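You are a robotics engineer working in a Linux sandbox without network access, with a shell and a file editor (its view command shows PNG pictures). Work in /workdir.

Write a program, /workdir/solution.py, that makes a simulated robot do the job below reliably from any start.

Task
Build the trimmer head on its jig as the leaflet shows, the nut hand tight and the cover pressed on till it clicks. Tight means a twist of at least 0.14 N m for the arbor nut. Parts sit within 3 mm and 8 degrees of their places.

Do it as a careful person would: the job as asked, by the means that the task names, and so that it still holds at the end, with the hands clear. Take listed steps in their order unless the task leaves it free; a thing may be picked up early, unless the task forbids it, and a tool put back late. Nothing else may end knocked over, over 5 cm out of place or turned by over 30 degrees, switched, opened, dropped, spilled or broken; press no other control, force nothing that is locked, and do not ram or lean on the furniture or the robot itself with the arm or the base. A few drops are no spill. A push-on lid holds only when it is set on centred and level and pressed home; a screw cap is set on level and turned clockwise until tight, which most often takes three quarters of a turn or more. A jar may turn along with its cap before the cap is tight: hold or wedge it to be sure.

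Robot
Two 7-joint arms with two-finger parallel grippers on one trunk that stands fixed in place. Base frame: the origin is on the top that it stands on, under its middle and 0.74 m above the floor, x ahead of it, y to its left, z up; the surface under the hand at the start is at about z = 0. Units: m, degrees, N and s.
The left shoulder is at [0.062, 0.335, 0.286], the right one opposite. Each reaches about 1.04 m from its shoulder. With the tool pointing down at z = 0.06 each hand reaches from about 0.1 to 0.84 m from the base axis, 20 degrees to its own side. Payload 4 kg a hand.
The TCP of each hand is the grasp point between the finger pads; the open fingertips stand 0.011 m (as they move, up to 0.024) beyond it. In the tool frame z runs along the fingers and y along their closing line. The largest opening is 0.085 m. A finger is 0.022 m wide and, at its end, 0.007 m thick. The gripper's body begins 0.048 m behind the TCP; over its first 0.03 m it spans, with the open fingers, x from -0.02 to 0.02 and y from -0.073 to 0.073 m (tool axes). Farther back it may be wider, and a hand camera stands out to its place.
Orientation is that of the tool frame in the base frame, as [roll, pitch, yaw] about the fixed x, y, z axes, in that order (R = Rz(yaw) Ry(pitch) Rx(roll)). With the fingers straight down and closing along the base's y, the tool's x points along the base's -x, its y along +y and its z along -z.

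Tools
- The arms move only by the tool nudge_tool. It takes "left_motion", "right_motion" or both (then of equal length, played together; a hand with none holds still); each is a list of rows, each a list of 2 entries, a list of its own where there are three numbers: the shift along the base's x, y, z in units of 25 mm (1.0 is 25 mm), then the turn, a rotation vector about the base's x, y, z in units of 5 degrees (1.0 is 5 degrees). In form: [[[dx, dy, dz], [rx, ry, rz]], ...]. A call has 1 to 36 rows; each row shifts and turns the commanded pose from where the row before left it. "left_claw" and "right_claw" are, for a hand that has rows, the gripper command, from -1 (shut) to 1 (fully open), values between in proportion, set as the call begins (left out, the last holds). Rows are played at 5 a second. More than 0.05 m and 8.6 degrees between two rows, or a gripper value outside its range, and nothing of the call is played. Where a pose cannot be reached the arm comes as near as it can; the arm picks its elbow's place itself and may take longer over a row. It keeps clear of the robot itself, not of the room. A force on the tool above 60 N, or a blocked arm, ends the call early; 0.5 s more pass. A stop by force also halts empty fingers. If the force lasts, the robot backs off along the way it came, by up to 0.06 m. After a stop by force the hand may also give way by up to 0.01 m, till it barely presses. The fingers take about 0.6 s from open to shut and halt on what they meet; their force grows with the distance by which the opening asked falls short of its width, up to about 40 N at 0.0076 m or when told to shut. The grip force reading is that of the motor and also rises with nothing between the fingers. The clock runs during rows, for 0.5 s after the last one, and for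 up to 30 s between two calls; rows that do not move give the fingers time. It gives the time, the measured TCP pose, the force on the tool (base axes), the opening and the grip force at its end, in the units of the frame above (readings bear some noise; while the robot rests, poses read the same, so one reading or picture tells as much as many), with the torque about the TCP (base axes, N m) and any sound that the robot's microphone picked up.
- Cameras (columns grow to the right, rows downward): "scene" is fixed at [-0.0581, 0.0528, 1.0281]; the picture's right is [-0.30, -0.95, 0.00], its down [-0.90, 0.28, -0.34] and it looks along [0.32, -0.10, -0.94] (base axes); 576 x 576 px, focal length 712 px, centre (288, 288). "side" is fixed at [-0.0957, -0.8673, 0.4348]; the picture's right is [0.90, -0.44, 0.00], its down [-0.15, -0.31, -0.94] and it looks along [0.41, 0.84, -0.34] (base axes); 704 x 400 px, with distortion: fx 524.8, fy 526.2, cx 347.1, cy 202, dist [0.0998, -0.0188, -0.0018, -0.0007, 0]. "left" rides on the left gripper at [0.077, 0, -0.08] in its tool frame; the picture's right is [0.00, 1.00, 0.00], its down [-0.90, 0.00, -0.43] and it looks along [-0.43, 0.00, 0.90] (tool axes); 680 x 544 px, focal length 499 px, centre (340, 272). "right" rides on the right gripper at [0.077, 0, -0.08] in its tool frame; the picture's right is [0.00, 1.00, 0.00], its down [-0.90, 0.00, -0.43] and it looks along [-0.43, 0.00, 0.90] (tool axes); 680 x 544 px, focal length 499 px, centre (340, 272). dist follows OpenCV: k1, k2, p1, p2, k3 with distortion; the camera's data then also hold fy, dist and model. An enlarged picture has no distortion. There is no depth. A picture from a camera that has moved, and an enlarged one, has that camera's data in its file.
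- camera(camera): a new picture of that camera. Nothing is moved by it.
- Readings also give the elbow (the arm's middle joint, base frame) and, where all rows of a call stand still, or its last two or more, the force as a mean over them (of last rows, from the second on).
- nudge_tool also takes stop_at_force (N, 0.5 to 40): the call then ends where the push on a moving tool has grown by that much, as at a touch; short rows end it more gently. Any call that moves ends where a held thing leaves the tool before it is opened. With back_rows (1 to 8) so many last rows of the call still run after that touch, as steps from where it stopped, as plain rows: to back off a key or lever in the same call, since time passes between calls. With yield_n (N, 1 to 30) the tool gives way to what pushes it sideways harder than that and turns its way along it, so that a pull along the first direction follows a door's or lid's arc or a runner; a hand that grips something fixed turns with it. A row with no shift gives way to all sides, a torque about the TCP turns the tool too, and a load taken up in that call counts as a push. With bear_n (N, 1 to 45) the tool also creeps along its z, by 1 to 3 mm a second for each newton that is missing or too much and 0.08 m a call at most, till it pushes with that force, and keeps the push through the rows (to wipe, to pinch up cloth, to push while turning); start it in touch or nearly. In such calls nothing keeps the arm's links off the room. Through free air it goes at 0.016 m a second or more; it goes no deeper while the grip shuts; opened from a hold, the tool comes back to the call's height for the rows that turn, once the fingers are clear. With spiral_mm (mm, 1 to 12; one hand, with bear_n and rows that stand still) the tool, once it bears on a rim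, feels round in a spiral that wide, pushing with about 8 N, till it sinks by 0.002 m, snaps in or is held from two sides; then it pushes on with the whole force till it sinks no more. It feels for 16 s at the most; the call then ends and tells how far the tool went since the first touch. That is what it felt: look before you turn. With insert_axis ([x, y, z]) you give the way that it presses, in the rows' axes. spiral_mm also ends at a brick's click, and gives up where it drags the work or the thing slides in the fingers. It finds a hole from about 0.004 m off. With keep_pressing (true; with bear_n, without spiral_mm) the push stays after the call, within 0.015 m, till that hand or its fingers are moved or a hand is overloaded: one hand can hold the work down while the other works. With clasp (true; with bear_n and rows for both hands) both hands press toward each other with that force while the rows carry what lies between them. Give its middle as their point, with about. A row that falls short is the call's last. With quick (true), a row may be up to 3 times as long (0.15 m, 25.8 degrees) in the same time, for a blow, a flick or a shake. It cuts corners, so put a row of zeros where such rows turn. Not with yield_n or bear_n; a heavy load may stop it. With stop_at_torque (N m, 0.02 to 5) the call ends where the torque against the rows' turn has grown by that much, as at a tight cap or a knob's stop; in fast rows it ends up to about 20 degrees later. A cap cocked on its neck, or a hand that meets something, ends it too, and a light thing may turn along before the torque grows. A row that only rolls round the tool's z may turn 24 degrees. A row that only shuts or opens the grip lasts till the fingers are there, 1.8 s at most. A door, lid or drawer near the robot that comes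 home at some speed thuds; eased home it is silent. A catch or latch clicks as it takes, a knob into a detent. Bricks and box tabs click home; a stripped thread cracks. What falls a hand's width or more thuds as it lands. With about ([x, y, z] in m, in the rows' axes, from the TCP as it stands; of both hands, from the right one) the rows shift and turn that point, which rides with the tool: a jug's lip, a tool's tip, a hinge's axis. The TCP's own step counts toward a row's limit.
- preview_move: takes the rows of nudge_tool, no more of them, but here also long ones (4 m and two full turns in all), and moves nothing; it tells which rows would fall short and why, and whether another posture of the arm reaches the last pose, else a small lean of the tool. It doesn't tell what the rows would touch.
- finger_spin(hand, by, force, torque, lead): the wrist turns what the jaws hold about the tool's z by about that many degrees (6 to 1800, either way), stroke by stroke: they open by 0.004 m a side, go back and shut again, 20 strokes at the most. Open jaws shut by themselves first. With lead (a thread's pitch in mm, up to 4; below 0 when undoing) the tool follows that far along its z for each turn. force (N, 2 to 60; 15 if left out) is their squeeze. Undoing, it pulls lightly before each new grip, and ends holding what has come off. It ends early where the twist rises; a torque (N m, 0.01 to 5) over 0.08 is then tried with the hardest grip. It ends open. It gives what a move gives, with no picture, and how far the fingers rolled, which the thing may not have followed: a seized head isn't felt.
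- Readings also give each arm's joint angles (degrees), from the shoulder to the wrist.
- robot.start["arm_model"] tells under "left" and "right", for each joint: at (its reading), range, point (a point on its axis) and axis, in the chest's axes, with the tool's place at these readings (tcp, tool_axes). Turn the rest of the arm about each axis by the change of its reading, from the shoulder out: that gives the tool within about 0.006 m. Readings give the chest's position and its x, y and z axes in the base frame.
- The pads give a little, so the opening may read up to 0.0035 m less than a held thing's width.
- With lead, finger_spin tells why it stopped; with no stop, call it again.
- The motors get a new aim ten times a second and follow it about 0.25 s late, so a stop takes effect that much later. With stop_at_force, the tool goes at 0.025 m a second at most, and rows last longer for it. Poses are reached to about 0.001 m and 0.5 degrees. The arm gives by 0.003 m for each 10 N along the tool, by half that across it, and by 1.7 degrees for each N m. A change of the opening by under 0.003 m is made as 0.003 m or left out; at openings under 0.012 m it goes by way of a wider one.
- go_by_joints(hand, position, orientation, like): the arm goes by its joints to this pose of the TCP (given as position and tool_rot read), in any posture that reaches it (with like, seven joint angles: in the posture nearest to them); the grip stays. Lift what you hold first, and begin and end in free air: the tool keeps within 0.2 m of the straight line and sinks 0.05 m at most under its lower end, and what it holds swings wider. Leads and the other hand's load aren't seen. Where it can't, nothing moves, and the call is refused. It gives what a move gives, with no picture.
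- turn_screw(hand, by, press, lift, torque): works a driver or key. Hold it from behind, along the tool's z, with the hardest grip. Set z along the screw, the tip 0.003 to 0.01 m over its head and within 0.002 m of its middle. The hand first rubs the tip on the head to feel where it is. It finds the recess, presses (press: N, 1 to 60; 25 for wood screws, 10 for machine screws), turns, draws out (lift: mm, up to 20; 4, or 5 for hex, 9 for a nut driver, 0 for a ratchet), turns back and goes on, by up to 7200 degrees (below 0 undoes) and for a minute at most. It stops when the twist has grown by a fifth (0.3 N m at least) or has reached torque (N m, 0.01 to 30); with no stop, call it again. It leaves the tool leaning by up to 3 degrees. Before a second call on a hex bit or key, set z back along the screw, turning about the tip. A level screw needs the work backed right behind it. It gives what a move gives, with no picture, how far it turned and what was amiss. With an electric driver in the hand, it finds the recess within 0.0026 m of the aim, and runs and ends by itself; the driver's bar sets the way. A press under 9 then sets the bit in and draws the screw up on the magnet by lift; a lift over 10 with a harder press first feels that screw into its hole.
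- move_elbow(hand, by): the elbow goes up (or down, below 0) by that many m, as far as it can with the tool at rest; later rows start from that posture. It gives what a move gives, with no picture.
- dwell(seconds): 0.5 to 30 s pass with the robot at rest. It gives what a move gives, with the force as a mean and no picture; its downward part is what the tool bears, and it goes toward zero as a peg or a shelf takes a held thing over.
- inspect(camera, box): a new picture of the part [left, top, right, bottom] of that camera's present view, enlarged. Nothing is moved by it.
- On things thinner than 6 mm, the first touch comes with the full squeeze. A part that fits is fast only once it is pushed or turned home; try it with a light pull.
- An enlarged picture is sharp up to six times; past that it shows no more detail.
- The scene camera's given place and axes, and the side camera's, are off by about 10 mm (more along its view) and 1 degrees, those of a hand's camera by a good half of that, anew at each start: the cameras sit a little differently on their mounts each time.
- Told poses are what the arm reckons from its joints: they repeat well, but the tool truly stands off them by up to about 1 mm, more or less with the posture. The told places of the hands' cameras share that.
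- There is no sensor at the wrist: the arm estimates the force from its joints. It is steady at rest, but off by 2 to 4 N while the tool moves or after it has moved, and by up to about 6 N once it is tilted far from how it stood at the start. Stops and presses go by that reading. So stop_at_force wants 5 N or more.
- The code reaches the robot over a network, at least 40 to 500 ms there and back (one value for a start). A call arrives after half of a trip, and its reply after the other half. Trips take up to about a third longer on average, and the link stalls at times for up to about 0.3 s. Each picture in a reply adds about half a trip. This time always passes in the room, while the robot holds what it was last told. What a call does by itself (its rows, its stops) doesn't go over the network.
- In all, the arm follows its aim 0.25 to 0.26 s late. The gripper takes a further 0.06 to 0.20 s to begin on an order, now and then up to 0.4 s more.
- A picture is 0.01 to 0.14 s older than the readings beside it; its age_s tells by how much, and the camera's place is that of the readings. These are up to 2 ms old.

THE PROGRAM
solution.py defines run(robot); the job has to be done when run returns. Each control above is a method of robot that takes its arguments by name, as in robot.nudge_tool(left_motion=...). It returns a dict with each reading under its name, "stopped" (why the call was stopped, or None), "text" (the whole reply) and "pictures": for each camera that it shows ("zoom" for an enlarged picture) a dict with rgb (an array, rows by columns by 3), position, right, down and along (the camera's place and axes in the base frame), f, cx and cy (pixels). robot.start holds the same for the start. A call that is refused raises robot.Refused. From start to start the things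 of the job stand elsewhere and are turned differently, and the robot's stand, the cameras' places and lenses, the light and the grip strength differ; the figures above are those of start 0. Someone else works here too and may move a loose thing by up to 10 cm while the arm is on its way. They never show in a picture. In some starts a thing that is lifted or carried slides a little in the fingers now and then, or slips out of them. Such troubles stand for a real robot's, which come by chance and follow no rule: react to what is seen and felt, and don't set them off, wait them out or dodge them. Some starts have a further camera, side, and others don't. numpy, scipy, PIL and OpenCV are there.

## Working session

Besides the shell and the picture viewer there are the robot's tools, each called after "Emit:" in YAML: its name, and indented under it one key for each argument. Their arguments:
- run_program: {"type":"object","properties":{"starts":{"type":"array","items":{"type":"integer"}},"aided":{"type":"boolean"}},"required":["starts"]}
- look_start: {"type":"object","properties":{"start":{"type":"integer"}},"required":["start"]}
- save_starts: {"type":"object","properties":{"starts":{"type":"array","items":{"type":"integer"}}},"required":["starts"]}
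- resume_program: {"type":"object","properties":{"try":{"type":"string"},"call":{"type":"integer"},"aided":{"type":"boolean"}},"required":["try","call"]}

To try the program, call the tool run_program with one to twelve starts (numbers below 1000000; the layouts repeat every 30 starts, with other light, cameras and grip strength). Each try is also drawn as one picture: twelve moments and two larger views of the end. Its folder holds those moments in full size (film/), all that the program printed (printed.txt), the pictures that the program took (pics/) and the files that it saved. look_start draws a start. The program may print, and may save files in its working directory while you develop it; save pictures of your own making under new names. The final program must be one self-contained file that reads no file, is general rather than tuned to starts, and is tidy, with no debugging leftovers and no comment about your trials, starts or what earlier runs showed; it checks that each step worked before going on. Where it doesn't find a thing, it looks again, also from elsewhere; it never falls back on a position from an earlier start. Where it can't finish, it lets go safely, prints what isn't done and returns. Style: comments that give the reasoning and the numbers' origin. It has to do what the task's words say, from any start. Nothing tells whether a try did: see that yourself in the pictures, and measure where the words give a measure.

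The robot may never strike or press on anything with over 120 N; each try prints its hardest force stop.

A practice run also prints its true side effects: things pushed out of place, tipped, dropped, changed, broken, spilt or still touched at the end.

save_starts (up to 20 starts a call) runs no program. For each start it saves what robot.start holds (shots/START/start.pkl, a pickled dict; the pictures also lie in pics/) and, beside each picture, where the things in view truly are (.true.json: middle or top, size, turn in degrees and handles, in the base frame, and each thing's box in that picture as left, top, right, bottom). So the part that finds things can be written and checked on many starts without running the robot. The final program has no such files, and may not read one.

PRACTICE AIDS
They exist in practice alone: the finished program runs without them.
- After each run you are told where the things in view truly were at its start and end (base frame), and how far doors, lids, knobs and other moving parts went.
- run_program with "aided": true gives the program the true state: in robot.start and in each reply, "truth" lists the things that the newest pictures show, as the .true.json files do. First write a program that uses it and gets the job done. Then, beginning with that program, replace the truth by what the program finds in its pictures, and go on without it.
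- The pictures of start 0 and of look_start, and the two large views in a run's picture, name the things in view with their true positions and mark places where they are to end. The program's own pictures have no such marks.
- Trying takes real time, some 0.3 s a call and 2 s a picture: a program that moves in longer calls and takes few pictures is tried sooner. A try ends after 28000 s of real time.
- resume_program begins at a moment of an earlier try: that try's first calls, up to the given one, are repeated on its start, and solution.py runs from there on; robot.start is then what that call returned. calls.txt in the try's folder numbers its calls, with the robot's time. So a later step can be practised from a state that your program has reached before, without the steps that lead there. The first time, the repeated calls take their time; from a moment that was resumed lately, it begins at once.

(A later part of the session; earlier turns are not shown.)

```bash
cd /workdir && ls && wc -l src/*.py && cat build.sh && cat src/00_head.py src/10_geometry.py src/20_shapes.py
```

```text
__pycache__
build.sh
dev
drop.sh
invert.sh
pics
runs
shots
sm.sh
solution.py
src
src_v1
src_v2
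src_v3
src_v4
start0
truth30.json
    24 src/00_head.py
    77 src/10_geometry.py
   246 src/20_shapes.py
   219 src/30_vision.py
   239 src/35_parts.py
   333 src/40_find.py
   242 src/50_arm.py
   231 src/60_plan.py
   574 src/70_job.py
  2185 total
#!/bin/sh
cd /workdir; if [ "$1" = final ]; then cat src/*.py > solution.py; else cat src/*.py dev/debug.py $1 > solution.py; fi; python3 -m py_compile solution.py
"""Build the trimmer head on its jig: housing, nut, two eyelets, spring, spool, knob, cover.

The scene camera finds the jig and the parts by colour and outline. Each hand camera is
then calibrated on the jig and measures each part three times: where it lies, how it sits
in the fingers, and how it sits in the head. Parts are lowered by touch, searched in where
they catch, and pressed home. A part that can't be gripped the way it is fitted (too far,
hemmed in, fallen over) is first stood upright on a free spot.
"""

import copy
import itertools
from contextlib import suppress
from dataclasses import dataclass, field, replace
from functools import cached_property, partial
from typing import Callable, Sequence

import cv2
import numpy as np
from numpy.linalg import inv, norm
from scipy.optimize import least_squares
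from scipy.spatial.distance import cdist
from scipy.spatial.transform import Rotation


# ---------------------------------------------------------------------------
# Geometry. Lengths are in mm and angles in degrees throughout; a pose is a
# 4 x 4 matrix.
# ---------------------------------------------------------------------------

def frame(origin=(0, 0, 0), axes=None):
    pose = np.eye(4)
    pose[:3, 3] = origin
    if axes is not None:
        pose[:3, :3] = axes
    return pose


def turn(vector):
    return Rotation.from_rotvec(vector, degrees=True).as_matrix()


def turn_between(a, b):
    """The rotation vector, in the outer axes, that turns pose a into pose b."""
    return Rotation.from_matrix(b[:3, :3] @ a[:3, :3].T).as_rotvec(degrees=True)


def upright(x, y, z=0.0, yaw=0.0):
    return frame((x, y, z), turn([0, 0, yaw]))


def apply(pose, points):
    return np.asarray(points, float) @ pose[:3, :3].T + pose[:3, 3]


def shifted(pose, by):
    return frame(pose[:3, 3] + by, pose[:3, :3])


def raised(pose, by):
    return shifted(pose, [0, 0, by])


def varied(pose, change, pivot=(0, 0, 0)):
    """The pose shifted by change[:3] and turned by change[3:] about its own point pivot."""
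    axes = turn(change[3:]) @ pose[:3, :3]
    return frame(apply(pose, pivot) + change[:3] - axes @ np.asarray(pivot, float), axes)


def yaw_of(pose):
    return np.degrees(np.arctan2(pose[1, 0], pose[0, 0]))


def tilt_of(pose):
    return np.degrees(np.arccos(np.clip(pose[2, 2], -1, 1)))


def bearing(vector):
    return np.degrees(np.arctan2(vector[1], vector[0]))


def toward(angle):
    return np.array([np.cos(np.radians(angle)), np.sin(np.radians(angle)), 0.0])


def wrap(angle, period=360.0):
    return (angle + period / 2) % period - period / 2


def beyond(value, low, high):
    return np.maximum(np.maximum(low - value, value - high), 0)


def unit(vectors):
    return vectors / np.maximum(norm(vectors, axis=-1, keepdims=True), 1e-9)


def apart(a, b):
    """Distance of two poses as seen from above."""
    return norm(a[:2, 3] - b[:2, 3])


# ---------------------------------------------------------------------------
# Shapes. The sizes are triangulated from hand camera pictures of the parts.
# Each frame has its origin in the middle of the foot and z up, and lies as
# the jig's frame once the part is fitted: the label at -x, the slots at +-y.
# ---------------------------------------------------------------------------

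SIDES = (1, -1)
SKIN = 0.1      # solids are this much thinner than their edges, so as not to hide them


def line(a, b, count):
    a, b = np.array(a, float), np.array(b, float)
    share = (np.arange(count)[:, None] + 0.5) / count
    return a + share * (b - a), np.tile(unit(b - a), (count, 1))


def arc(radius, z, count, start=0.0, end=360.0):
    angle = np.radians(start + (np.arange(count) + 0.5) / count * (end - start))
    cos, sin, zero = np.cos(angle), np.sin(angle), np.zeros(count)
    return (np.column_stack([radius * cos, radius * sin, zero + z]),
            np.column_stack([-sin, cos, zero]))


def loop(corners, count):
    return [line(a, b, count) for a, b in zip(corners, np.roll(corners, -1, 0))]


def rectangle(x0, x1, half_width, z):
    return [(x0, -half_width, z), (x1, -half_width, z), (x1, half_width, z), (x0, half_width, z)]


class Shape:
    """Edges to look for, and a solid(x, y, z, r) that tells which of them are hidden.

    contour(eye) adds the outlines of smooth surfaces, which depend on the viewpoint;
    slack is how closely (mm) the edges follow the real ones.
    """

    def __init__(self, radius, height, edges, solid, contour=None, slack=0.2):
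        self.radius, self.height, self.slack = radius, height, slack
        self.edges, self.solid, self.contour = edges, solid, contour
        self.middle = np.array([0, 0, height / 2])

    @cached_property
    def hull(self):
        """Points all round the outside, about 3 mm apart."""
        edges = list(self.edges)
        for side in [(0, 0, 1), *map(toward, range(0, 180, 15))] if self.contour else ():
            edges += self.contour(1000 * np.array(side))
        points = np.vstack([points for points, _ in edges])
        return points[np.unique(np.round(points / 3), axis=0, return_index=True)[1]]

    def hides(self, points, eye):
        rays = unit(eye - points)
        size = np.hypot(self.radius, self.height / 2)
        first = np.maximum(np.sum((self.middle - points) * rays, axis=1) - size, 0.6)
        steps = first[:, None] + np.arange(0, 2 * size, np.clip(size / 40, 0.6, 1.5))
        x, y, z = (points.T[..., None] + rays.T[..., None] * steps).astype(np.float32)
        return self.solid(x, y, z, np.sqrt(x * x + y * y)).any(1)

    def edges_from(self, eye):
        edges = self.edges + (self.contour(eye) if self.contour else [])
        points, tangents = (np.vstack(column) for column in zip(*edges))
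        shown = ~self.hides(points, eye)
        return points[shown], tangents[shown]


def between(value, low, high):
    return (value > low + SKIN) & (value < high - SKIN)


def turned_contour(profile):
    """Outline of a turned surface given by rows of radius, z and the normal's elevation."""
    r, z, elevation = np.array(profile, float).T
    nr, nz = np.cos(np.radians(elevation)), np.sin(np.radians(elevation))

    def contour(eye):
        cos = (nr * r + nz * (z - eye[2])) / (nr * max(np.hypot(*eye[:2]), 1e-3))
        grazed = np.abs(cos) < 1
        edges = []
        for side in SIDES:
            angle = np.arctan2(eye[1], eye[0]) + side * np.arccos(np.clip(cos, -1, 1))
            points = np.column_stack([r * np.cos(angle), r * np.sin(angle), z])[grazed]
            normals = np.column_stack([nr * np.cos(angle), nr * np.sin(angle), nz])[grazed]
            spaced = np.unique(np.round(points / 2.5), axis=0, return_index=True)[1]
            edges.append((points[spaced], unit(np.cross(normals, eye - points))[spaced]))
        return edges
    return contour


PLATE = rectangle(-65, 65, 65, 10)
LABEL = rectangle(-61.7, -44.5, 37.15, 10.4)


def jig_shape():
    edges = loop(PLATE, 20) + loop(LABEL, 12)
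    edges += [arc(16, 45, 60), arc(4, 67, 24), arc(19, 13, 24)]     # post, stud's tip, collar
    edges += [line((-4, side * y, z), (4, side * y, z), 6)
              for side in SIDES for y, z in ((6, 53), (7, 45))]     # the key's flats

    def solid(x, y, z, r):
        return ((r < 16 - SKIN) & between(z, 0, 45) | (r < 5) & between(z, 0, 66)
                | (r < 9) & between(y, -7, 7) & between(z, 0, 50))
    return Shape(20, 67, edges, solid, turned_contour([(16, z, 0) for z in range(20, 42, 3)]))


def housing_shape():
    edges = [arc(13.9, 8, 30), arc(13.9, 4, 20)]                    # hub
    for radius, flat in ((51.8, 49.5), (48.15, 46.5)):              # the wall, outside and inside
        half = np.degrees(np.arcsin(flat / radius))
        end = np.sqrt(radius ** 2 - flat ** 2)
        edges += [arc(radius, 36, 40, middle - half, middle + half) for middle in (0, 180)]
        for side, y in itertools.product(SIDES, (flat, -flat)):     # flats and slots
            edges += [line((side * 7, y, 36), (side * end, y, 36), 3),
                      line((side * 7, y, 36), (side * 7, y, 20), 5),
                      line((0, y, 20), (side * 7, y, 20), 3)]
    edges += [line((a * 7, b * 46.5, 36), (a * 7, b * 49.5, 36), 4) for a in SIDES for b in SIDES]
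    for side, middle in zip(SIDES, (0, 180)):                       # foot and keyed hole
        edges += [arc(51.8, 0, 24, middle - 70, middle + 70),
                  line((-14, side * 49.5, 0), (14, side * 49.5, 0), 6)]
        for z in (0, 8):
            edges += [arc(10, z, 8, middle - 45, middle + 45),
                      line((-5, side * 7.5, z), (5, side * 7.5, z), 6)]

    def solid(x, y, z, r):
        wall = ((r > 48.15 + SKIN) | (abs(y) > 46.5 + SKIN)) & ((abs(x) > 7.1) | (z < 19.9))
        return ((r < 51.8 - SKIN) & between(y, -49.5, 49.5) & between(z, 0, 36)
                & (wall | (r < 13.9 - SKIN) & (z < 8 - SKIN) | (z < 4 - SKIN)))
    return Shape(52, 36, edges, solid)


def nut_shape():
    corners = np.array([9.5 / np.cos(np.pi / 6) * toward(a) for a in range(0, 360, 60)])
    top = corners + [0, 0, 16]
    edges = loop(top, 8) + loop(corners, 5) + [arc(5.5, 16, 30), arc(5.5, 0, 16)]
    edges += [line(a, b, 6) for a, b in zip(corners, top)]

    def solid(x, y, z, r):
        across = np.maximum(abs(y), abs(y) / 2 + abs(x) * np.cos(np.pi / 6))
        return (across < 9.5 - SKIN / 2) & (r > 5.5 + SKIN) & between(z, 0, 16)
    return Shape(11, 16, edges, solid)


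def eyelet_shape():
    """Two flanges of 18 x 16 x 1.55 on a core 13.3 wide; the rims are slightly rounded."""
    edges = []
    for a in SIDES:
        for z in (0.15, 15.85):
            edges += [line((-9, a * y, z), (9, a * y, z), 10) for y in (2, 3.55)]
            edges += [line((a * 6.65, -2, z), (a * 6.65, 2, z), 5)]
            edges += [line((a * 9, b * 2.2, z), (a * 9, b * 3.35, z), 3) for b in SIDES]
        edges += [line((a * 9, b * y, 0), (a * 9, b * y, 16), 9) for b in SIDES for y in (2, 3.55)]
        points, tangents = arc(2.6, a * 3.55, 12)
        edges.append((points[:, [0, 2, 1]] + [0, 0, 8], tangents[:, [0, 2, 1]]))

    def solid(x, y, z, _):
        return (between(x, -9, 9) & (abs(y) < 3.52) & between(z, 0.15, 15.85)
                & (between(x, -6.65, 6.65) | (abs(y) > 2.03)))
    return Shape(9.7, 16, edges, solid)


def spring_shape():
    """4.5 right-handed turns of 2.7 mm wire, of which 0.8 at each end lie nearly flat."""
    turns, heights = (0, 0.8, 3.7, 4.5), (1.35, 2.4, 21.6, 22.65)
    wire, _ = arc(15.75, 0, 81, 0, 4.5 * 360)
    wire[:, 2] = np.interp((np.arange(81) + 0.5) / 18, turns, heights)
    tangents = unit(np.gradient(wire, axis=0))

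    def contour(eye):
        aside = 1.35 * unit(np.cross(tangents, eye - wire))
        return [(wire + side * aside, tangents) for side in SIDES]

    def solid(x, y, z, r):
        inside = between(r, 14.4, 17.1) & between(z, 0, 24)
        phase = np.arctan2(y[inside], x[inside]) / (2 * np.pi)
        nearest = phase + np.round(np.interp(z[inside], heights, turns) - phase)
        above = z[inside] - np.interp(nearest, turns, heights, np.inf, np.inf)
        inside[inside] = np.hypot(r[inside] - 15.75, above) < 1.35 - 2 * SKIN
        return inside
    return Shape(17, 24, [], solid, contour, slack=0.3)


def spool_shape():
    edges = [arc(41.1, 22.7, 72), arc(41.1, 19.3, 36), arc(41.1, 3.6, 24), arc(41.1, 0.4, 60),
             arc(12, 22.7, 20), arc(12, 33.9, 30), arc(19.2, 0.4, 36)]  # flanges, boss and recess

    def solid(x, y, z, r):
        return (r < 41.1 - SKIN) & between(z, 0.4, 22.7) | (r < 12 - SKIN) & between(z, 1, 33.9)
    return Shape(41.2, 35, edges, solid, slack=0.35)


def knob_shape():
    corner, centre = 5.9, 19.8      # the crown's rounding and the height of its centre
    profile = [(21.8 - corner + corner * np.cos(np.radians(a)),
                centre + corner * np.sin(np.radians(a)), a) for a in np.arange(0, 75, 0.1)]
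    profile += [(21.8, z, 0) for z in range(5, 19, 3)]

    def solid(x, y, z, r):
        crown = np.hypot(np.maximum(r - 21.8 + corner, 0), np.maximum(z - centre, 0))
        return (r < 27 - SKIN) & between(z, 0.2, 2.9) | (crown < corner - 0.3) & (z > 1)
    return Shape(27, 28, [arc(27, 2.9, 60), arc(27, 0.2, 40), arc(21.8, 2.9, 30)], solid,
                 turned_contour(profile), slack=0.35)


def cover_shape():
    edges = [arc(55.6, 7.8, 90), arc(55.4, 0.8, 60), arc(52.4, 0.8, 50),    # skirt
             arc(25.8, 19.2, 50), arc(23, 19.2, 50), arc(23, 6.5, 30)]      # collar

    def solid(x, y, z, r):
        return (between(r, 23, 55.6) & between(z, 6.5, 7.8) | between(r, 52.4, 55.4)
                & between(z, 0.8, 7) | between(r, 23, 25.8) & between(z, 6.5, 19.2))
    return Shape(55.6, 19.2, edges, solid, slack=0.35)


LEAFLET_SLOPE = 60.0


def on_leaflet(across, up):
    """A point of the leaflet, an A3 board that leans back from its lower edge along +x."""
    cos, sin, _ = toward(LEAFLET_SLOPE)
    return up * cos, across, 4 + up * sin


LEAFLET_CORNERS = [on_leaflet(-210, 0), on_leaflet(210, 0),
                   on_leaflet(210, 300), on_leaflet(-210, 300)]
LEAFLET = Shape(1, 0, loop(LEAFLET_CORNERS, 50), lambda x, y, z, r: r < 0, slack=2.5)
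JIG = jig_shape()


def finger_tip(opening):
    """How far the fingertips stand beyond the TCP. They swing on 57 mm links, which
    gives the stated 11 mm when open and 24 mm when shut."""
    return np.sqrt(57.15 ** 2 - (opening / 2 - 5.5) ** 2) - 32.8


def fingers_shape(opening):
    """The fingers in the tool's frame, as something that hides edges."""
    tip = finger_tip(opening)

    def solid(x, y, z, _):
        out, back = abs(y) - opening / 2, tip - z
        pads = (abs(x) < 11.7) & (back > -0.7) & (out > -0.2) & (out < 8.5 + back / 3)
        return pads | (abs(x) < 19) & (back > 43) & (out > 2)
    return Shape(opening / 2 + 70, 0, [], solid)
```

```bash
cd /workdir && cat src/70_job.py | head -520
```

```text
# ---------------------------------------------------------------------------
# The job.
# ---------------------------------------------------------------------------

TOUCH = 6.0         # N; the force reading is off by up to 4 N while the arm moves
THREAD = 7.3        # the nut drops over the stud to this far above its seat
PITCH = 1.25        # M10 fine thread
LIFT = 45.0         # enough to pass over any loose part, seen or not
TIGHT = 0.25        # N m; the 0.14 asked for, and 0.1 for the error of the arm's estimate


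class Job:
    def __init__(self, robot):
        self.robot = robot
        self.arms = [Arm(robot, "left"), Arm(robot, "right")]
        self.bench = Bench([arm.shoulder for arm in self.arms])
        self.scene_correction = np.eye(4)
        self.arm = None         # the one that is at work; the other is parked
        self.held = None        # the Grasp of what it holds
        self.lost_at = []       # where the part that is due went missing, if it did
        self.before = []        # arm, pose and view of the look into the head before this step
        self.misses = []        # tool poses of grasps that have failed since the last good one

    # Moving about

    def park(self, arm, drawn_in=False):
        """Ahead of its own shoulder and higher than the leaflet, or farther in if a wall is near.
        Where no way leads there, the arm first goes back along the way that it came."""
        x, y, z = arm.shoulder
        pose = tool_pose((x + 240, 0.95 * y, z + 220) if drawn_in
                         else (x + 440, (0.7 if arm.by_wall else 0.95) * y, z + 155), 0)
        if norm(arm.pose[:3, 3] - pose[:3, 3]) < 10:
            return
        if self.bench.leaflet is None:      # by the joints, as they may start in any posture
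            arm.move(at_height(arm.pose, 340))
            arm.take_posture(STRAIGHT, pose)
            arm.cruise(at_height(pose, 340), pose)
        elif not self.travel(arm, pose) and not any(
                self.travel(arm, stage) and self.travel(arm, pose) for stage in arm.trail[:-9:-1]):
            raise Setback(f"the {arm.name} arm has no clear way back")
        arm.unwind()

    def switch_to(self, arm):
        for other in self.arms:
            if other is not arm:
                self.park(other)
        self.arm = arm

    def travel(self, arm, goal, then=(), low_first=False, **options):
        """Go to a pose by a clear way, provided that the arm can follow on through then."""
        laden = self.held and self.held.arm is arm
        balls = load_balls(self.held) if laden else hand_balls(arm.opening, 0)
        for way in clear_ways(self.bench, arm, goal, balls, low_first):
            if arm.can_follow([*way, *then]):
                arm.trail += [arm.pose, *way[:-1]]
                arm.cruise(*way, step=25 if laden else 45, **options)
                return True
        return False

    # Looking

    def scene_views(self):
        """Two views, as the arms hide other places when drawn in. That comes first if the camera
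        hangs ahead of the robot."""
        ahead = self.robot.start["pictures"]["scene"]["position"][0] > 0.2
        for drawn_in in (ahead, not ahead):
            for arm in sorted(self.arms, key=lambda arm: arm is not self.arm):
                self.park(arm, drawn_in)
            yield View(self.robot.camera(camera="scene")["pictures"]["scene"],
                       self.scene_correction, partial(self.robot.inspect, camera="scene"))

    def circle(self, point, distance, spacing=25):
        """Aim a hand camera at a point from one side after another, spacing degrees apart and the
        easiest and clearest first. Yields the arm each time."""
        about = point + np.array(rectangle(-6, 6, 6, 0))

        def effort(option):
            arm, pose = option
            eye = (pose @ arm.mount)[:3, 3]
            in_sight, aslant = self.bench.unhidden(eye, about).mean(), norm(unit(eye - point)[:2])
            return arm.strain(pose) - 40 * in_sight + 20 * aslant - 10 * (arm is self.arm)

        sides = []
        for arm, pose in sorted(((arm, backed(tool_pose(point, heading, lean), distance))
                                 for arm in self.arms for heading in range(0, 360, 30)
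                                 for lean in (20, 0, -20)), key=effort):
            side = unit((pose @ arm.mount)[:3, 3] - point)
            room = room_along(self.bench.obstacles(), [pose], hand_balls(OPEN, 0)).min()
            if (room > 12 and np.isfinite(arm.strain(pose))
                    and all(side @ other < np.cos(np.radians(spacing)) for other in sides)):
                self.switch_to(arm)
                if self.travel(arm, pose, **arm.claw(OPEN)):
                    sides.append(side)
                    yield arm

    def views_of(self, points, distance, count=1):
        for point in points:
            for arm in itertools.islice(self.circle(np.array(point, float), distance, 45), count):
                yield arm.look()

    def get_bearings(self):
        """Find jig, leaflet and parts, and bring all cameras into line on the jig."""
        bench = self.bench
        for scene in self.scene_views():
            if (in_scene := find_jig(scene)) is not None:
                break
        # That camera may be off by 50 mm, so it only tells where a hand looks first.
        places = [] if in_scene is None else [in_scene[:3, 3]]
        places += itertools.product((350, 600), (0, 250, -250), [0])
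        for jig in map(find_jig, self.views_of(places, 370)):
            if jig is not None:
                break
        else:
            raise Setback("the jig is nowhere to be seen")
        if in_scene is not None:
            scene.pose = shifted(scene.pose, (jig - in_scene)[:3, 3])
        for arm in self.arms:
            arm.by_wall = arm.side * jig[1, 0] > 0.5            # the wall is behind the jig
        bench.jig, bench.leaflet = jig, jig @ upright(120, 0)   # close by, for all that is known
        views = self.views_of(apply(jig, [(200, y, 120) for y in (0, 100, -100)]), 300, count=2)
        leaflet = find_leaflet(itertools.chain([scene], views), jig)
        if leaflet is None:
            raise Setback("the leaflet is nowhere to be seen")
        for arm in sorted(self.arms, key=lambda arm: arm is not self.arm):
            self.calibrate(arm)
        error = (bench.jig - jig)[:3, 3]
        bench.leaflet = shifted(leaflet, error)
        self.scene_correction = inv(scene.told) @ shifted(scene.pose, error)
        for view in self.scene_views():
            bench.scan(view)
            if len(bench.loose) == len(STEPS):
                break
        bench.table = [bench.jig[:3, 3], *apply(bench.leaflet, LEAFLET_CORNERS[:2]),
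                       *(part.pose[:3, 3] for part in bench.loose)]

    def calibrate(self, arm):
        """See the jig from all sides, and solve for its pose together with the camera's true
        place on the hand, which is told some 5 mm and 0.6 degrees off."""
        self.switch_to(arm)
        jig, sightings = self.bench.jig, []
        middle = jig[:3, 3] + [0, 0, 20]
        for heading, lean, distance in ((-120, 0, 120), (-40, 15, 110), (40, -15, 170),
                                        (120, 0, 120), (80, 10, 140), (0, 0, 160)):
            pose = backed(tool_pose(middle, arm.outward(jig) + heading, lean), distance)
            if len(sightings) < 4 and self.travel(arm, pose):
                view = arm.look_at(middle, 100)
                guesses = [varied(jig, np.array([0, 0, z, 0, 0, yaw]))
                           for z in (-6, 0, 6) for yaw in range(-6, 7, 2)]
                seen, support = best_fit(view, JIG, guesses, 40, [4, 4, 6, 1, 1, 3])
                if support > 0.55:
                    sightings.append((view, seen))
        if len(sightings) < 3:
            raise Setback(f"the {arm.name} camera doesn't make out the jig")

        marks = [*PLATE, (0, 0, 67)]
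        spread = np.array([6, 6, 6, 1, 1, 1, 30, 30, 10])

        def unpack(x):
            return varied(np.eye(4), x[:6]), jig @ upright(x[6], x[7], 0, x[8])

        def misses(x):
            correction, pose = unpack(x)
            return np.append([apply(view.told @ correction @ inv(view.pose) @ seen, marks)
                              - apply(pose, marks) for view, seen in sightings], 0.3 * x / spread)

        def arrange(x):
            correction, pose = unpack(rough + x)
            return [(view, view.told @ correction, JIG, pose) for view, _ in sightings]

        rough = least_squares(misses, np.zeros(9)).x
        arm.correction, self.bench.jig = unpack(rough + adjust(arrange, spread, 1.0))

    def close_up(self, point, half):
        view = self.arm.look_at(point, half)
        view.screens += self.bench.screens()
        return view

    def examine(self, kind, point):
        """The part of this kind that lies at a point, any way up; None if there is none. Of
        thousands of poses some fit two views by chance, so a further view has to bear it out."""
        shape = kind.shape
        views = (self.close_up(point, 1.6 * shape.radius + 14)
                 for _ in self.circle(point, 55 + 1.5 * shape.radius))
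        pair = list(itertools.islice(views, 2))
        poses = [pose for pose, support in (find_tumbled(pair, kind, point) if pair[1:] else ())
                 if support > kind.proof - 0.08 and self.bench.could_rest(placed(kind, pose))]
        for view in itertools.islice(views, 3 if poses else 0):
            pose = refine([*pair, view], shape, poses[0], [1, 1, 1, 3, 3, 3], 1)[0]
            if refine([view], shape, pose, [0.5, 0.5, 0.5, 0, 0, 0], 1)[1] > kind.proof + 0.08:
                return placed(kind, pose)
        return None

    def look_into_head(self):
        """Keep a view from straight above: against the black housing, a part that falls in
        shows by the change that it makes, not by its colour."""
        self.before = [(arm, arm.pose, arm.look()) for arm in
                       itertools.islice(self.circle(apply(self.bench.jig, (0, 0, 60)), 110), 1)]

    def search_views(self):
        """At the place of a loss, into the head, from the scene camera, all round the head, under
        which a part may lie, and all over the table. Each comes with its earlier twin or None."""
        for view in self.views_of(self.lost_at, 170, count=2):
            yield view, None
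        for arm, pose, before in self.before if self.lost_at else ():
            self.switch_to(arm)
            if self.travel(arm, pose, **arm.claw(OPEN)):
                yield arm.look(), before
        jig = self.bench.jig
        around = [(x, y, 0) for y in (0, 280, -280) for x in (-150, 60, -330)]
        for view in itertools.chain(self.scene_views(),
                                    self.views_of(apply(jig, [(0, 0, 30)]), 150, count=6),
                                    self.views_of(apply(jig, around), 220, count=2)):
            yield view, None

    def search(self, kind):
        """The loose parts of a kind, once none of them is missing."""
        bench, views, tried = self.bench, self.search_views(), []

        def missing():
            return sum(part.kind is kind for part in bench.loose) < bench.still_to_fit(kind)

        def is_new(point):
            if any(norm(point - other) < 10 for other in tried):
                return False
            tried.append(point)
            return True

        while missing():
            view, before = next(views, (None, None))
            if view is None:
                self.lost_at = self.lost_at or [bench.jig[:3, 3]]
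                raise Setback(f"the {kind.name} is nowhere to be seen")
            for part in bench.scan(view):   # where it went missing, it may only seem to stand
                point = middle_of(part)
                if part.kind is kind and is_new(point) and any(
                        norm((point - place)[:2]) < 25 for place in self.lost_at):
                    bench.loose.remove(part)
                    bench.loose.append(self.examine(kind, point) or part)
            # What hasn't been lost, only not seen yet, is at first expected to stand.
            for point in itertools.islice(bench.traces(view, kind, before), 3 * bool(self.lost_at)):
                if missing() and is_new(point):
                    bench.loose += filter(None, [self.examine(kind, point)])
        return [part for part in bench.loose if part.kind is kind]

    def lose_track(self, part):
        self.bench.loose.remove(part)
        self.lost_at = [middle_of(part)]

    # Taking

    def stand_off(self, parts):
        """Bring a hand in line with the best grasp of one of the parts, STAND_OFF short of it."""
        def effort(grasp):
            return grasp.cost + min(6, apart(grasp.tool, grasp.arm.pose) / 20
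                                    + norm(turn_between(grasp.tool, grasp.arm.pose)) / 20)

        for options in grasps_by_rank(self.bench, self.arms, parts):
            options = [grasp for grasp in options if not any(map(grasp.is_like, self.misses))]
            for _ in range(min(len(options), 20)):
                grasp = options.pop(int(np.argmin([effort(option) for option in options])))
                self.switch_to(grasp.arm)
                if self.travel(self.arm, backed(grasp.tool, STAND_OFF), then=[grasp.tool],
                               **self.arm.claw(grasp.opening)):
                    return grasp
                for other in options:   # what is much like it will hardly do better
                    other.cost += 15 * (other.arm is self.arm and other.is_like(grasp.tool))
        self.misses = []
        self.lose_track(parts[0])       # it may have been mistaken, so look again
        raise Setback(f"no hand can get at the {parts[0].kind.name}")

    def approach(self, kind):
        """Stand off a part of this kind until a look from there finds it where the grasp was
        planned for, as someone may have moved it or its neighbours."""
        for _ in range(8):
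            parts = self.search(kind)
            # One that has tumbled comes first: it may lie in the way of its twin.
            grasp = self.stand_off([part for part in parts if not on_its_foot(part.pose)] or parts)
            found = self.bench.scan(self.arm.look(), grasp.part)
            if grasp.part in self.bench.loose:      # not replaced by a new sighting
                self.lose_track(grasp.part)
            for seen in found:
                if seen.kind is kind and (moved := carried_over(self.bench, grasp, seen)):
                    return moved
        raise Setback(f"the {kind.name} is never where it was last seen")

    def take(self, kind):
        grasp = self.approach(kind)
        arm, shape, pose = grasp.arm, kind.shape, grasp.part.pose
        self.lose_track(grasp.part)
        self.misses.append(grasp.tool)
        # A last look with the fingertips 6 mm short of the part.
        depth = finger_tip(grasp.grip.width) - apply(grasp.hold, shape.hull)[:, 2].min()
        short = np.clip(depth + 6, 10, STAND_OFF)
        if arm.feel(backed(grasp.tool_for(pose), short), 2 * TOUCH, 5):
            raise Setback(f"the hand met something on its way to the {kind.name}")
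        view = self.close_up(middle_of(grasp.part), 1.2 * shape.radius + 10)
        seen, support = best_fit(view, shape, [pose] if kind.period else spins(kind, pose), 5,
                                 at_rest(view, kind, pose))
        if support < kind.proof or apart(seen, pose) > 3.5:
            raise Setback(f"the {kind.name} is no longer under the hand")
        tool = grasp.tool_for(turned_like(kind, seen, pose))
        arm.settle(backed(tool, short), 1.0)
        if not arm.feel(tool, TOUCH + 3, 5):
            arm.settle(tool, 0.8)
        elif norm((tool - arm.pose)[:3, 3]) > 2:
            raise Setback(f"the hand met something on its way down to the {kind.name}")
        arm.set_jaws(0)
        if not grasp.grip.explains(arm.opening):
            raise Setback(f"the fingers shut to {arm.opening:.0f} mm, which isn't the {kind.name}")
        grasp.hold = inv(arm.pose) @ seen
        self.held, self.misses = grasp, []
        # Straight up unless that is blocked; the way that the hand came in is known to be free.
        ways = [[raised(arm.pose, LIFT)], [raised(backed(arm.pose, 3), 5), backed(arm.pose, 80)]]
        rooms = [room_along(self.bench.obstacles(), arm.route(way, 10)[2:], load_balls(grasp)).min()
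                 for way in ways]
        arm.move(*ways[int(rooms[0] < min(rooms[1], 3))], step=10)

    def holds(self):
        return self.held and self.held.grip.explains(self.arm.opening)

    def look_at_load(self, margin=0.0):
        """Measure how the part sits in the fingers; it may have slid or swung between the pads.
        Gives the view, or None if the part can't be made out."""
        grasp, arm = self.held, self.arm
        kind = grasp.part.kind
        if not self.holds():
            raise Setback(f"the {kind.name} has left the fingers")
        view = self.close_up(apply(arm.pose @ grasp.hold, kind.shape.middle),
                             1.2 * kind.shape.radius + 14)
        hold, support = find_hold(view.within(view.told @ inv(arm.mount)), kind, grasp.hold)
        if support < kind.proof + margin:
            return None
        grasp.hold = hold
        return view

    def let_go(self):
        """Open, and back off in one long row, which also takes up any push that was on."""
        self.held = None
        self.arm.set_jaws(self.arm.opening + 10)
        self.arm.play([self.arm.pose, backed(self.arm.pose, 44)])

    def set_aside(self):
        """Set the held part down on open table, or for want of that, where it stood before."""
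        grasp, arm = self.held, self.arm
        self.look_at_load()
        for pose in itertools.chain(itertools.islice(parking_spots(self.bench, grasp), 0, 60, 4),
                                    filter(on_its_foot, [grasp.part.pose])):
            tool = grasp.tool_for(pose)
            if self.travel(arm, raised(tool, LIFT), then=[tool, backed(tool, 44)]):
                break
        else:
            self.park(arm)      # from there, in an easy posture, another try may find a way
            raise Setback(f"there is no free spot for the {grasp.part.kind.name}")
        doubt = 4 if self.look_at_load() else 15
        arm.move(raised(grasp.tool_for(pose), doubt + 2), step=15)
        arm.feel(raised(grasp.tool_for(pose), -doubt / 3), TOUCH, 2)
        self.let_go()
        part = placed(grasp.part.kind, pose)
        self.bench.loose.append(part)
        if not on_its_foot(part.pose) and part.kind.flanks is ALL_ROUND:    # it may roll
            self.lose_track(part)

    def hold_out(self):
        """Turn the held part's top toward the other hand, above the leaflet and so far from a
        wall that the wrist on that side stays inside its shoulder. Gives the part there."""
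        held, arm = self.held, self.arm
        aside = -130 * sum(other.side for other in self.arms if other.by_wall)
        facing = frame((400, aside, 400), turn([90 * arm.side, 0, 0]))
        self.park(arm)
        tools = [held.tool_for(facing @ upright(0, 0, 0, yaw)) for yaw in ALL_ROUND]
        if not any(self.travel(arm, tool) for tool in sorted(tools, key=arm.effort)[:6]):
            raise Setback(f"the {held.part.kind.name} can't be held out to the other hand")
        self.look_at_load()
        return Part(held.part.kind, arm.pose @ held.hold)

    def hand_over(self):
        """Right a part that is held from below by taking its top with the other hand."""
        part, taker = self.hold_out(), self.arms[self.arm is self.arms[0]]
        kind = part.kind
        for grasp in takeovers(taker, part, self.held)[:6]:
            if self.travel(taker, backed(grasp.tool, STAND_OFF), then=[grasp.tool],
                           **taker.claw(grasp.opening)):
                break
        else:
            raise Setback(f"the other hand can't get at the {kind.name}")
        view = taker.look_at(middle_of(part), 1.2 * kind.shape.radius + 10)
        seen, support = refine([view], kind.shape, part.pose, [3, 3, 3, 2, 2, 2], 4)
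        if support > kind.proof:
            part.pose = seen
        if not taker.feel(grasp.tool, 2 * TOUCH, 5):
            taker.set_jaws(0)
        if grasp.grip.explains(taker.opening):
            self.let_go()
            self.arm, self.held = taker, grasp
        else:
            taker.set_jaws(grasp.opening)
            taker.move(backed(taker.pose, 44))
        self.switch_to(self.arm)
        self.park(self.arm)
        if not self.look_at_load(margin=0.15):      # it may sit askew: take it anew off the table
            self.held.fits = False

    # Fitting

    def line_up(self, seat):
        """Measure the held part and what it goes onto from one spot, so that the arm's own
        errors cancel. Gives the seat as the arm reckons it there."""
        bench, kind = self.bench, self.held.part.kind
        views = [self.look_at_load(), self.arm.look()]
        if not views[0]:
            raise Setback(f"the {kind.name} can't be made out between the fingers")
        base = next((part for part in bench.fitted if part.kind.name == kind.base), None)
        shape, guess = (base.kind.shape, base.pose) if base else (JIG, bench.jig)
        for view in views:
            view.screens = [view.screens[0], (kind.shape, self.arm.pose @ self.held.hold),
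                            *bench.screens(but=base or JIG)]
        seen, support = refine(views, shape, guess, [1, 1, 1, 0, 0, kind.keyed], 1.5)
        if support < 0.4:
            seen = guess
        yaw = wrap(yaw_of(seen) - yaw_of(bench.jig), 180) if kind.keyed else 0
        return upright(*seen[:2, 3], 0, yaw_of(bench.jig) + yaw) @ inv(bench.jig) @ seat

    def fit(self):
        grasp, arm = self.held, self.arm
        kind = grasp.part.kind
        self.look_at_load()
        seats = [seat @ upright(0, 0, 0, yaw) for seat in self.bench.free_seats(kind)
                 for yaw in range(0, 360, 180 if kind.keyed else 15)]
        seats.sort(key=lambda seat: arm.effort(grasp.tool_for(seat)) + apart(seat, arm.pose) / 50)
        for nominal in seats[:8]:
            goal = grasp.tool_for(nominal)
            if self.travel(arm, raised(goal, kind.entry + 14), then=[goal], low_first=True):
                break
        else:
            raise Setback(f"there is no clear way to the jig with the {kind.name}")
        for _ in range(3):
            seat = self.line_up(nominal)
            arm.settle(raised(grasp.tool_for(seat), kind.entry + 3), 0.55)
            if self.screw_on(seat) if kind is NUT else self.push_home(seat):
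                break
            arm.move(raised(arm.pose, 30))
            arm.move(raised(grasp.tool_for(seat), kind.entry + 14))
        else:
            raise Setback(f"the {kind.name} doesn't go home")
        self.let_go()
        self.check_seated(kind, seat)

    def gap_to(self, seat):
        return (self.arm.pose @ self.held.hold)[2, 3] - seat[2, 3]

    def lower(self, seat, free_to):
        """Lower the part till it is free_to above its seat, feeling round for the way in if it
        stands on an edge sooner. True if it got there."""
        arm, kind = self.arm, self.held.part.kind
        arm.feel(raised(self.held.tool_for(seat), -1), TOUCH, 2)
        if self.gap_to(seat) > free_to + 1.5:
            arm.stay(3, bear_n=10, spiral_mm=3, insert_axis=[0, 0, -1])
        if not self.holds():
            raise Setback(f"the {kind.name} has left the fingers")
        return self.gap_to(seat) < free_to + 2

    def push_home(self, seat):
        """Push no harder than it takes: the cover till it clicks, the rest down to the seat."""
        arm, kind = self.arm, self.held.part.kind
        arm.heard = ""
        if not self.lower(seat, kind.snug):
            return False
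        for force in (12, 25, 35, 45):
            arm.stay(7, bear_n=force)
            if kind is COVER:
                if "snap" in arm.heard or "click" in arm.heard:
                    return True
            elif force >= kind.press and self.gap_to(seat) < 1.5:
                return True
        return False

    def screw_on(self, seat):
        arm = self.arm
        if not self.lower(seat, THREAD):
            return False
        # The wrist spins about the tool's axis, so that has to be the stud's.
        centred = tool_pose(seat[:3, 3] + [0, 0, THREAD + 5 + finger_tip(self.held.grip.width)],
                            swing_and_heading(arm.pose)[1])
        if apart(arm.pose, centred) > 1.5 or norm(turn_between(arm.pose, centred)) > 2 or (
                arm.pose[2, 3] > centred[2, 3] + 2):
            arm.set_jaws(self.held.grip.width + 8)
            arm.settle(centred, 0.7)
        for _ in range(4):
            arm.take(self.robot.finger_spin(hand=arm.name, by=1800, lead=PITCH, torque=TIGHT))
            if "torque" in (arm.reply["stopped"] or ""):
                return True
        raise Setback("the nut turns but doesn't get tight")

    def check_seated(self, kind, seat):
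        """Look at the part in the head, and from two more sides if that leaves a doubt."""
        def seated(pose):
            # At its full depth a part is guided sideways; spool and knob at last by the cover.
            return abs((pose - seat)[2, 3]) < 2.5 and apart(pose, seat) < 5 and tilt_of(pose) < 6

        view = self.close_up(apply(seat, kind.shape.middle), 1.2 * kind.shape.radius + 10)
        pose, support = best_fit(view, kind.shape, [seat] if kind.keyed else spins(kind, seat), 4,
                                 [1, 1, 1, 2, 2, 5 if kind.period else 0])
        if support < kind.proof or not seated(pose):
            part = self.examine(kind, apply(seat, kind.shape.middle))
            if not part or not seated(part.pose):
                raise Setback(f"the {kind.name} isn't seen in its seat")
            pose = part.pose
        self.bench.fitted.append(Part(kind, upright(*pose[:2, 3], seat[2, 3], yaw_of(pose))))
        self.lost_at = []

    def add(self, kind):
        for _ in range(5):      # it may take three grasps to stand a part up
            self.take(kind)
            if from_below(self.held.hold):
                self.hand_over()
            if self.held.fits:
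                self.fit()
                return
            self.set_aside()
        raise Setback(f"the {kind.name} can't be gripped the way it goes in")
```

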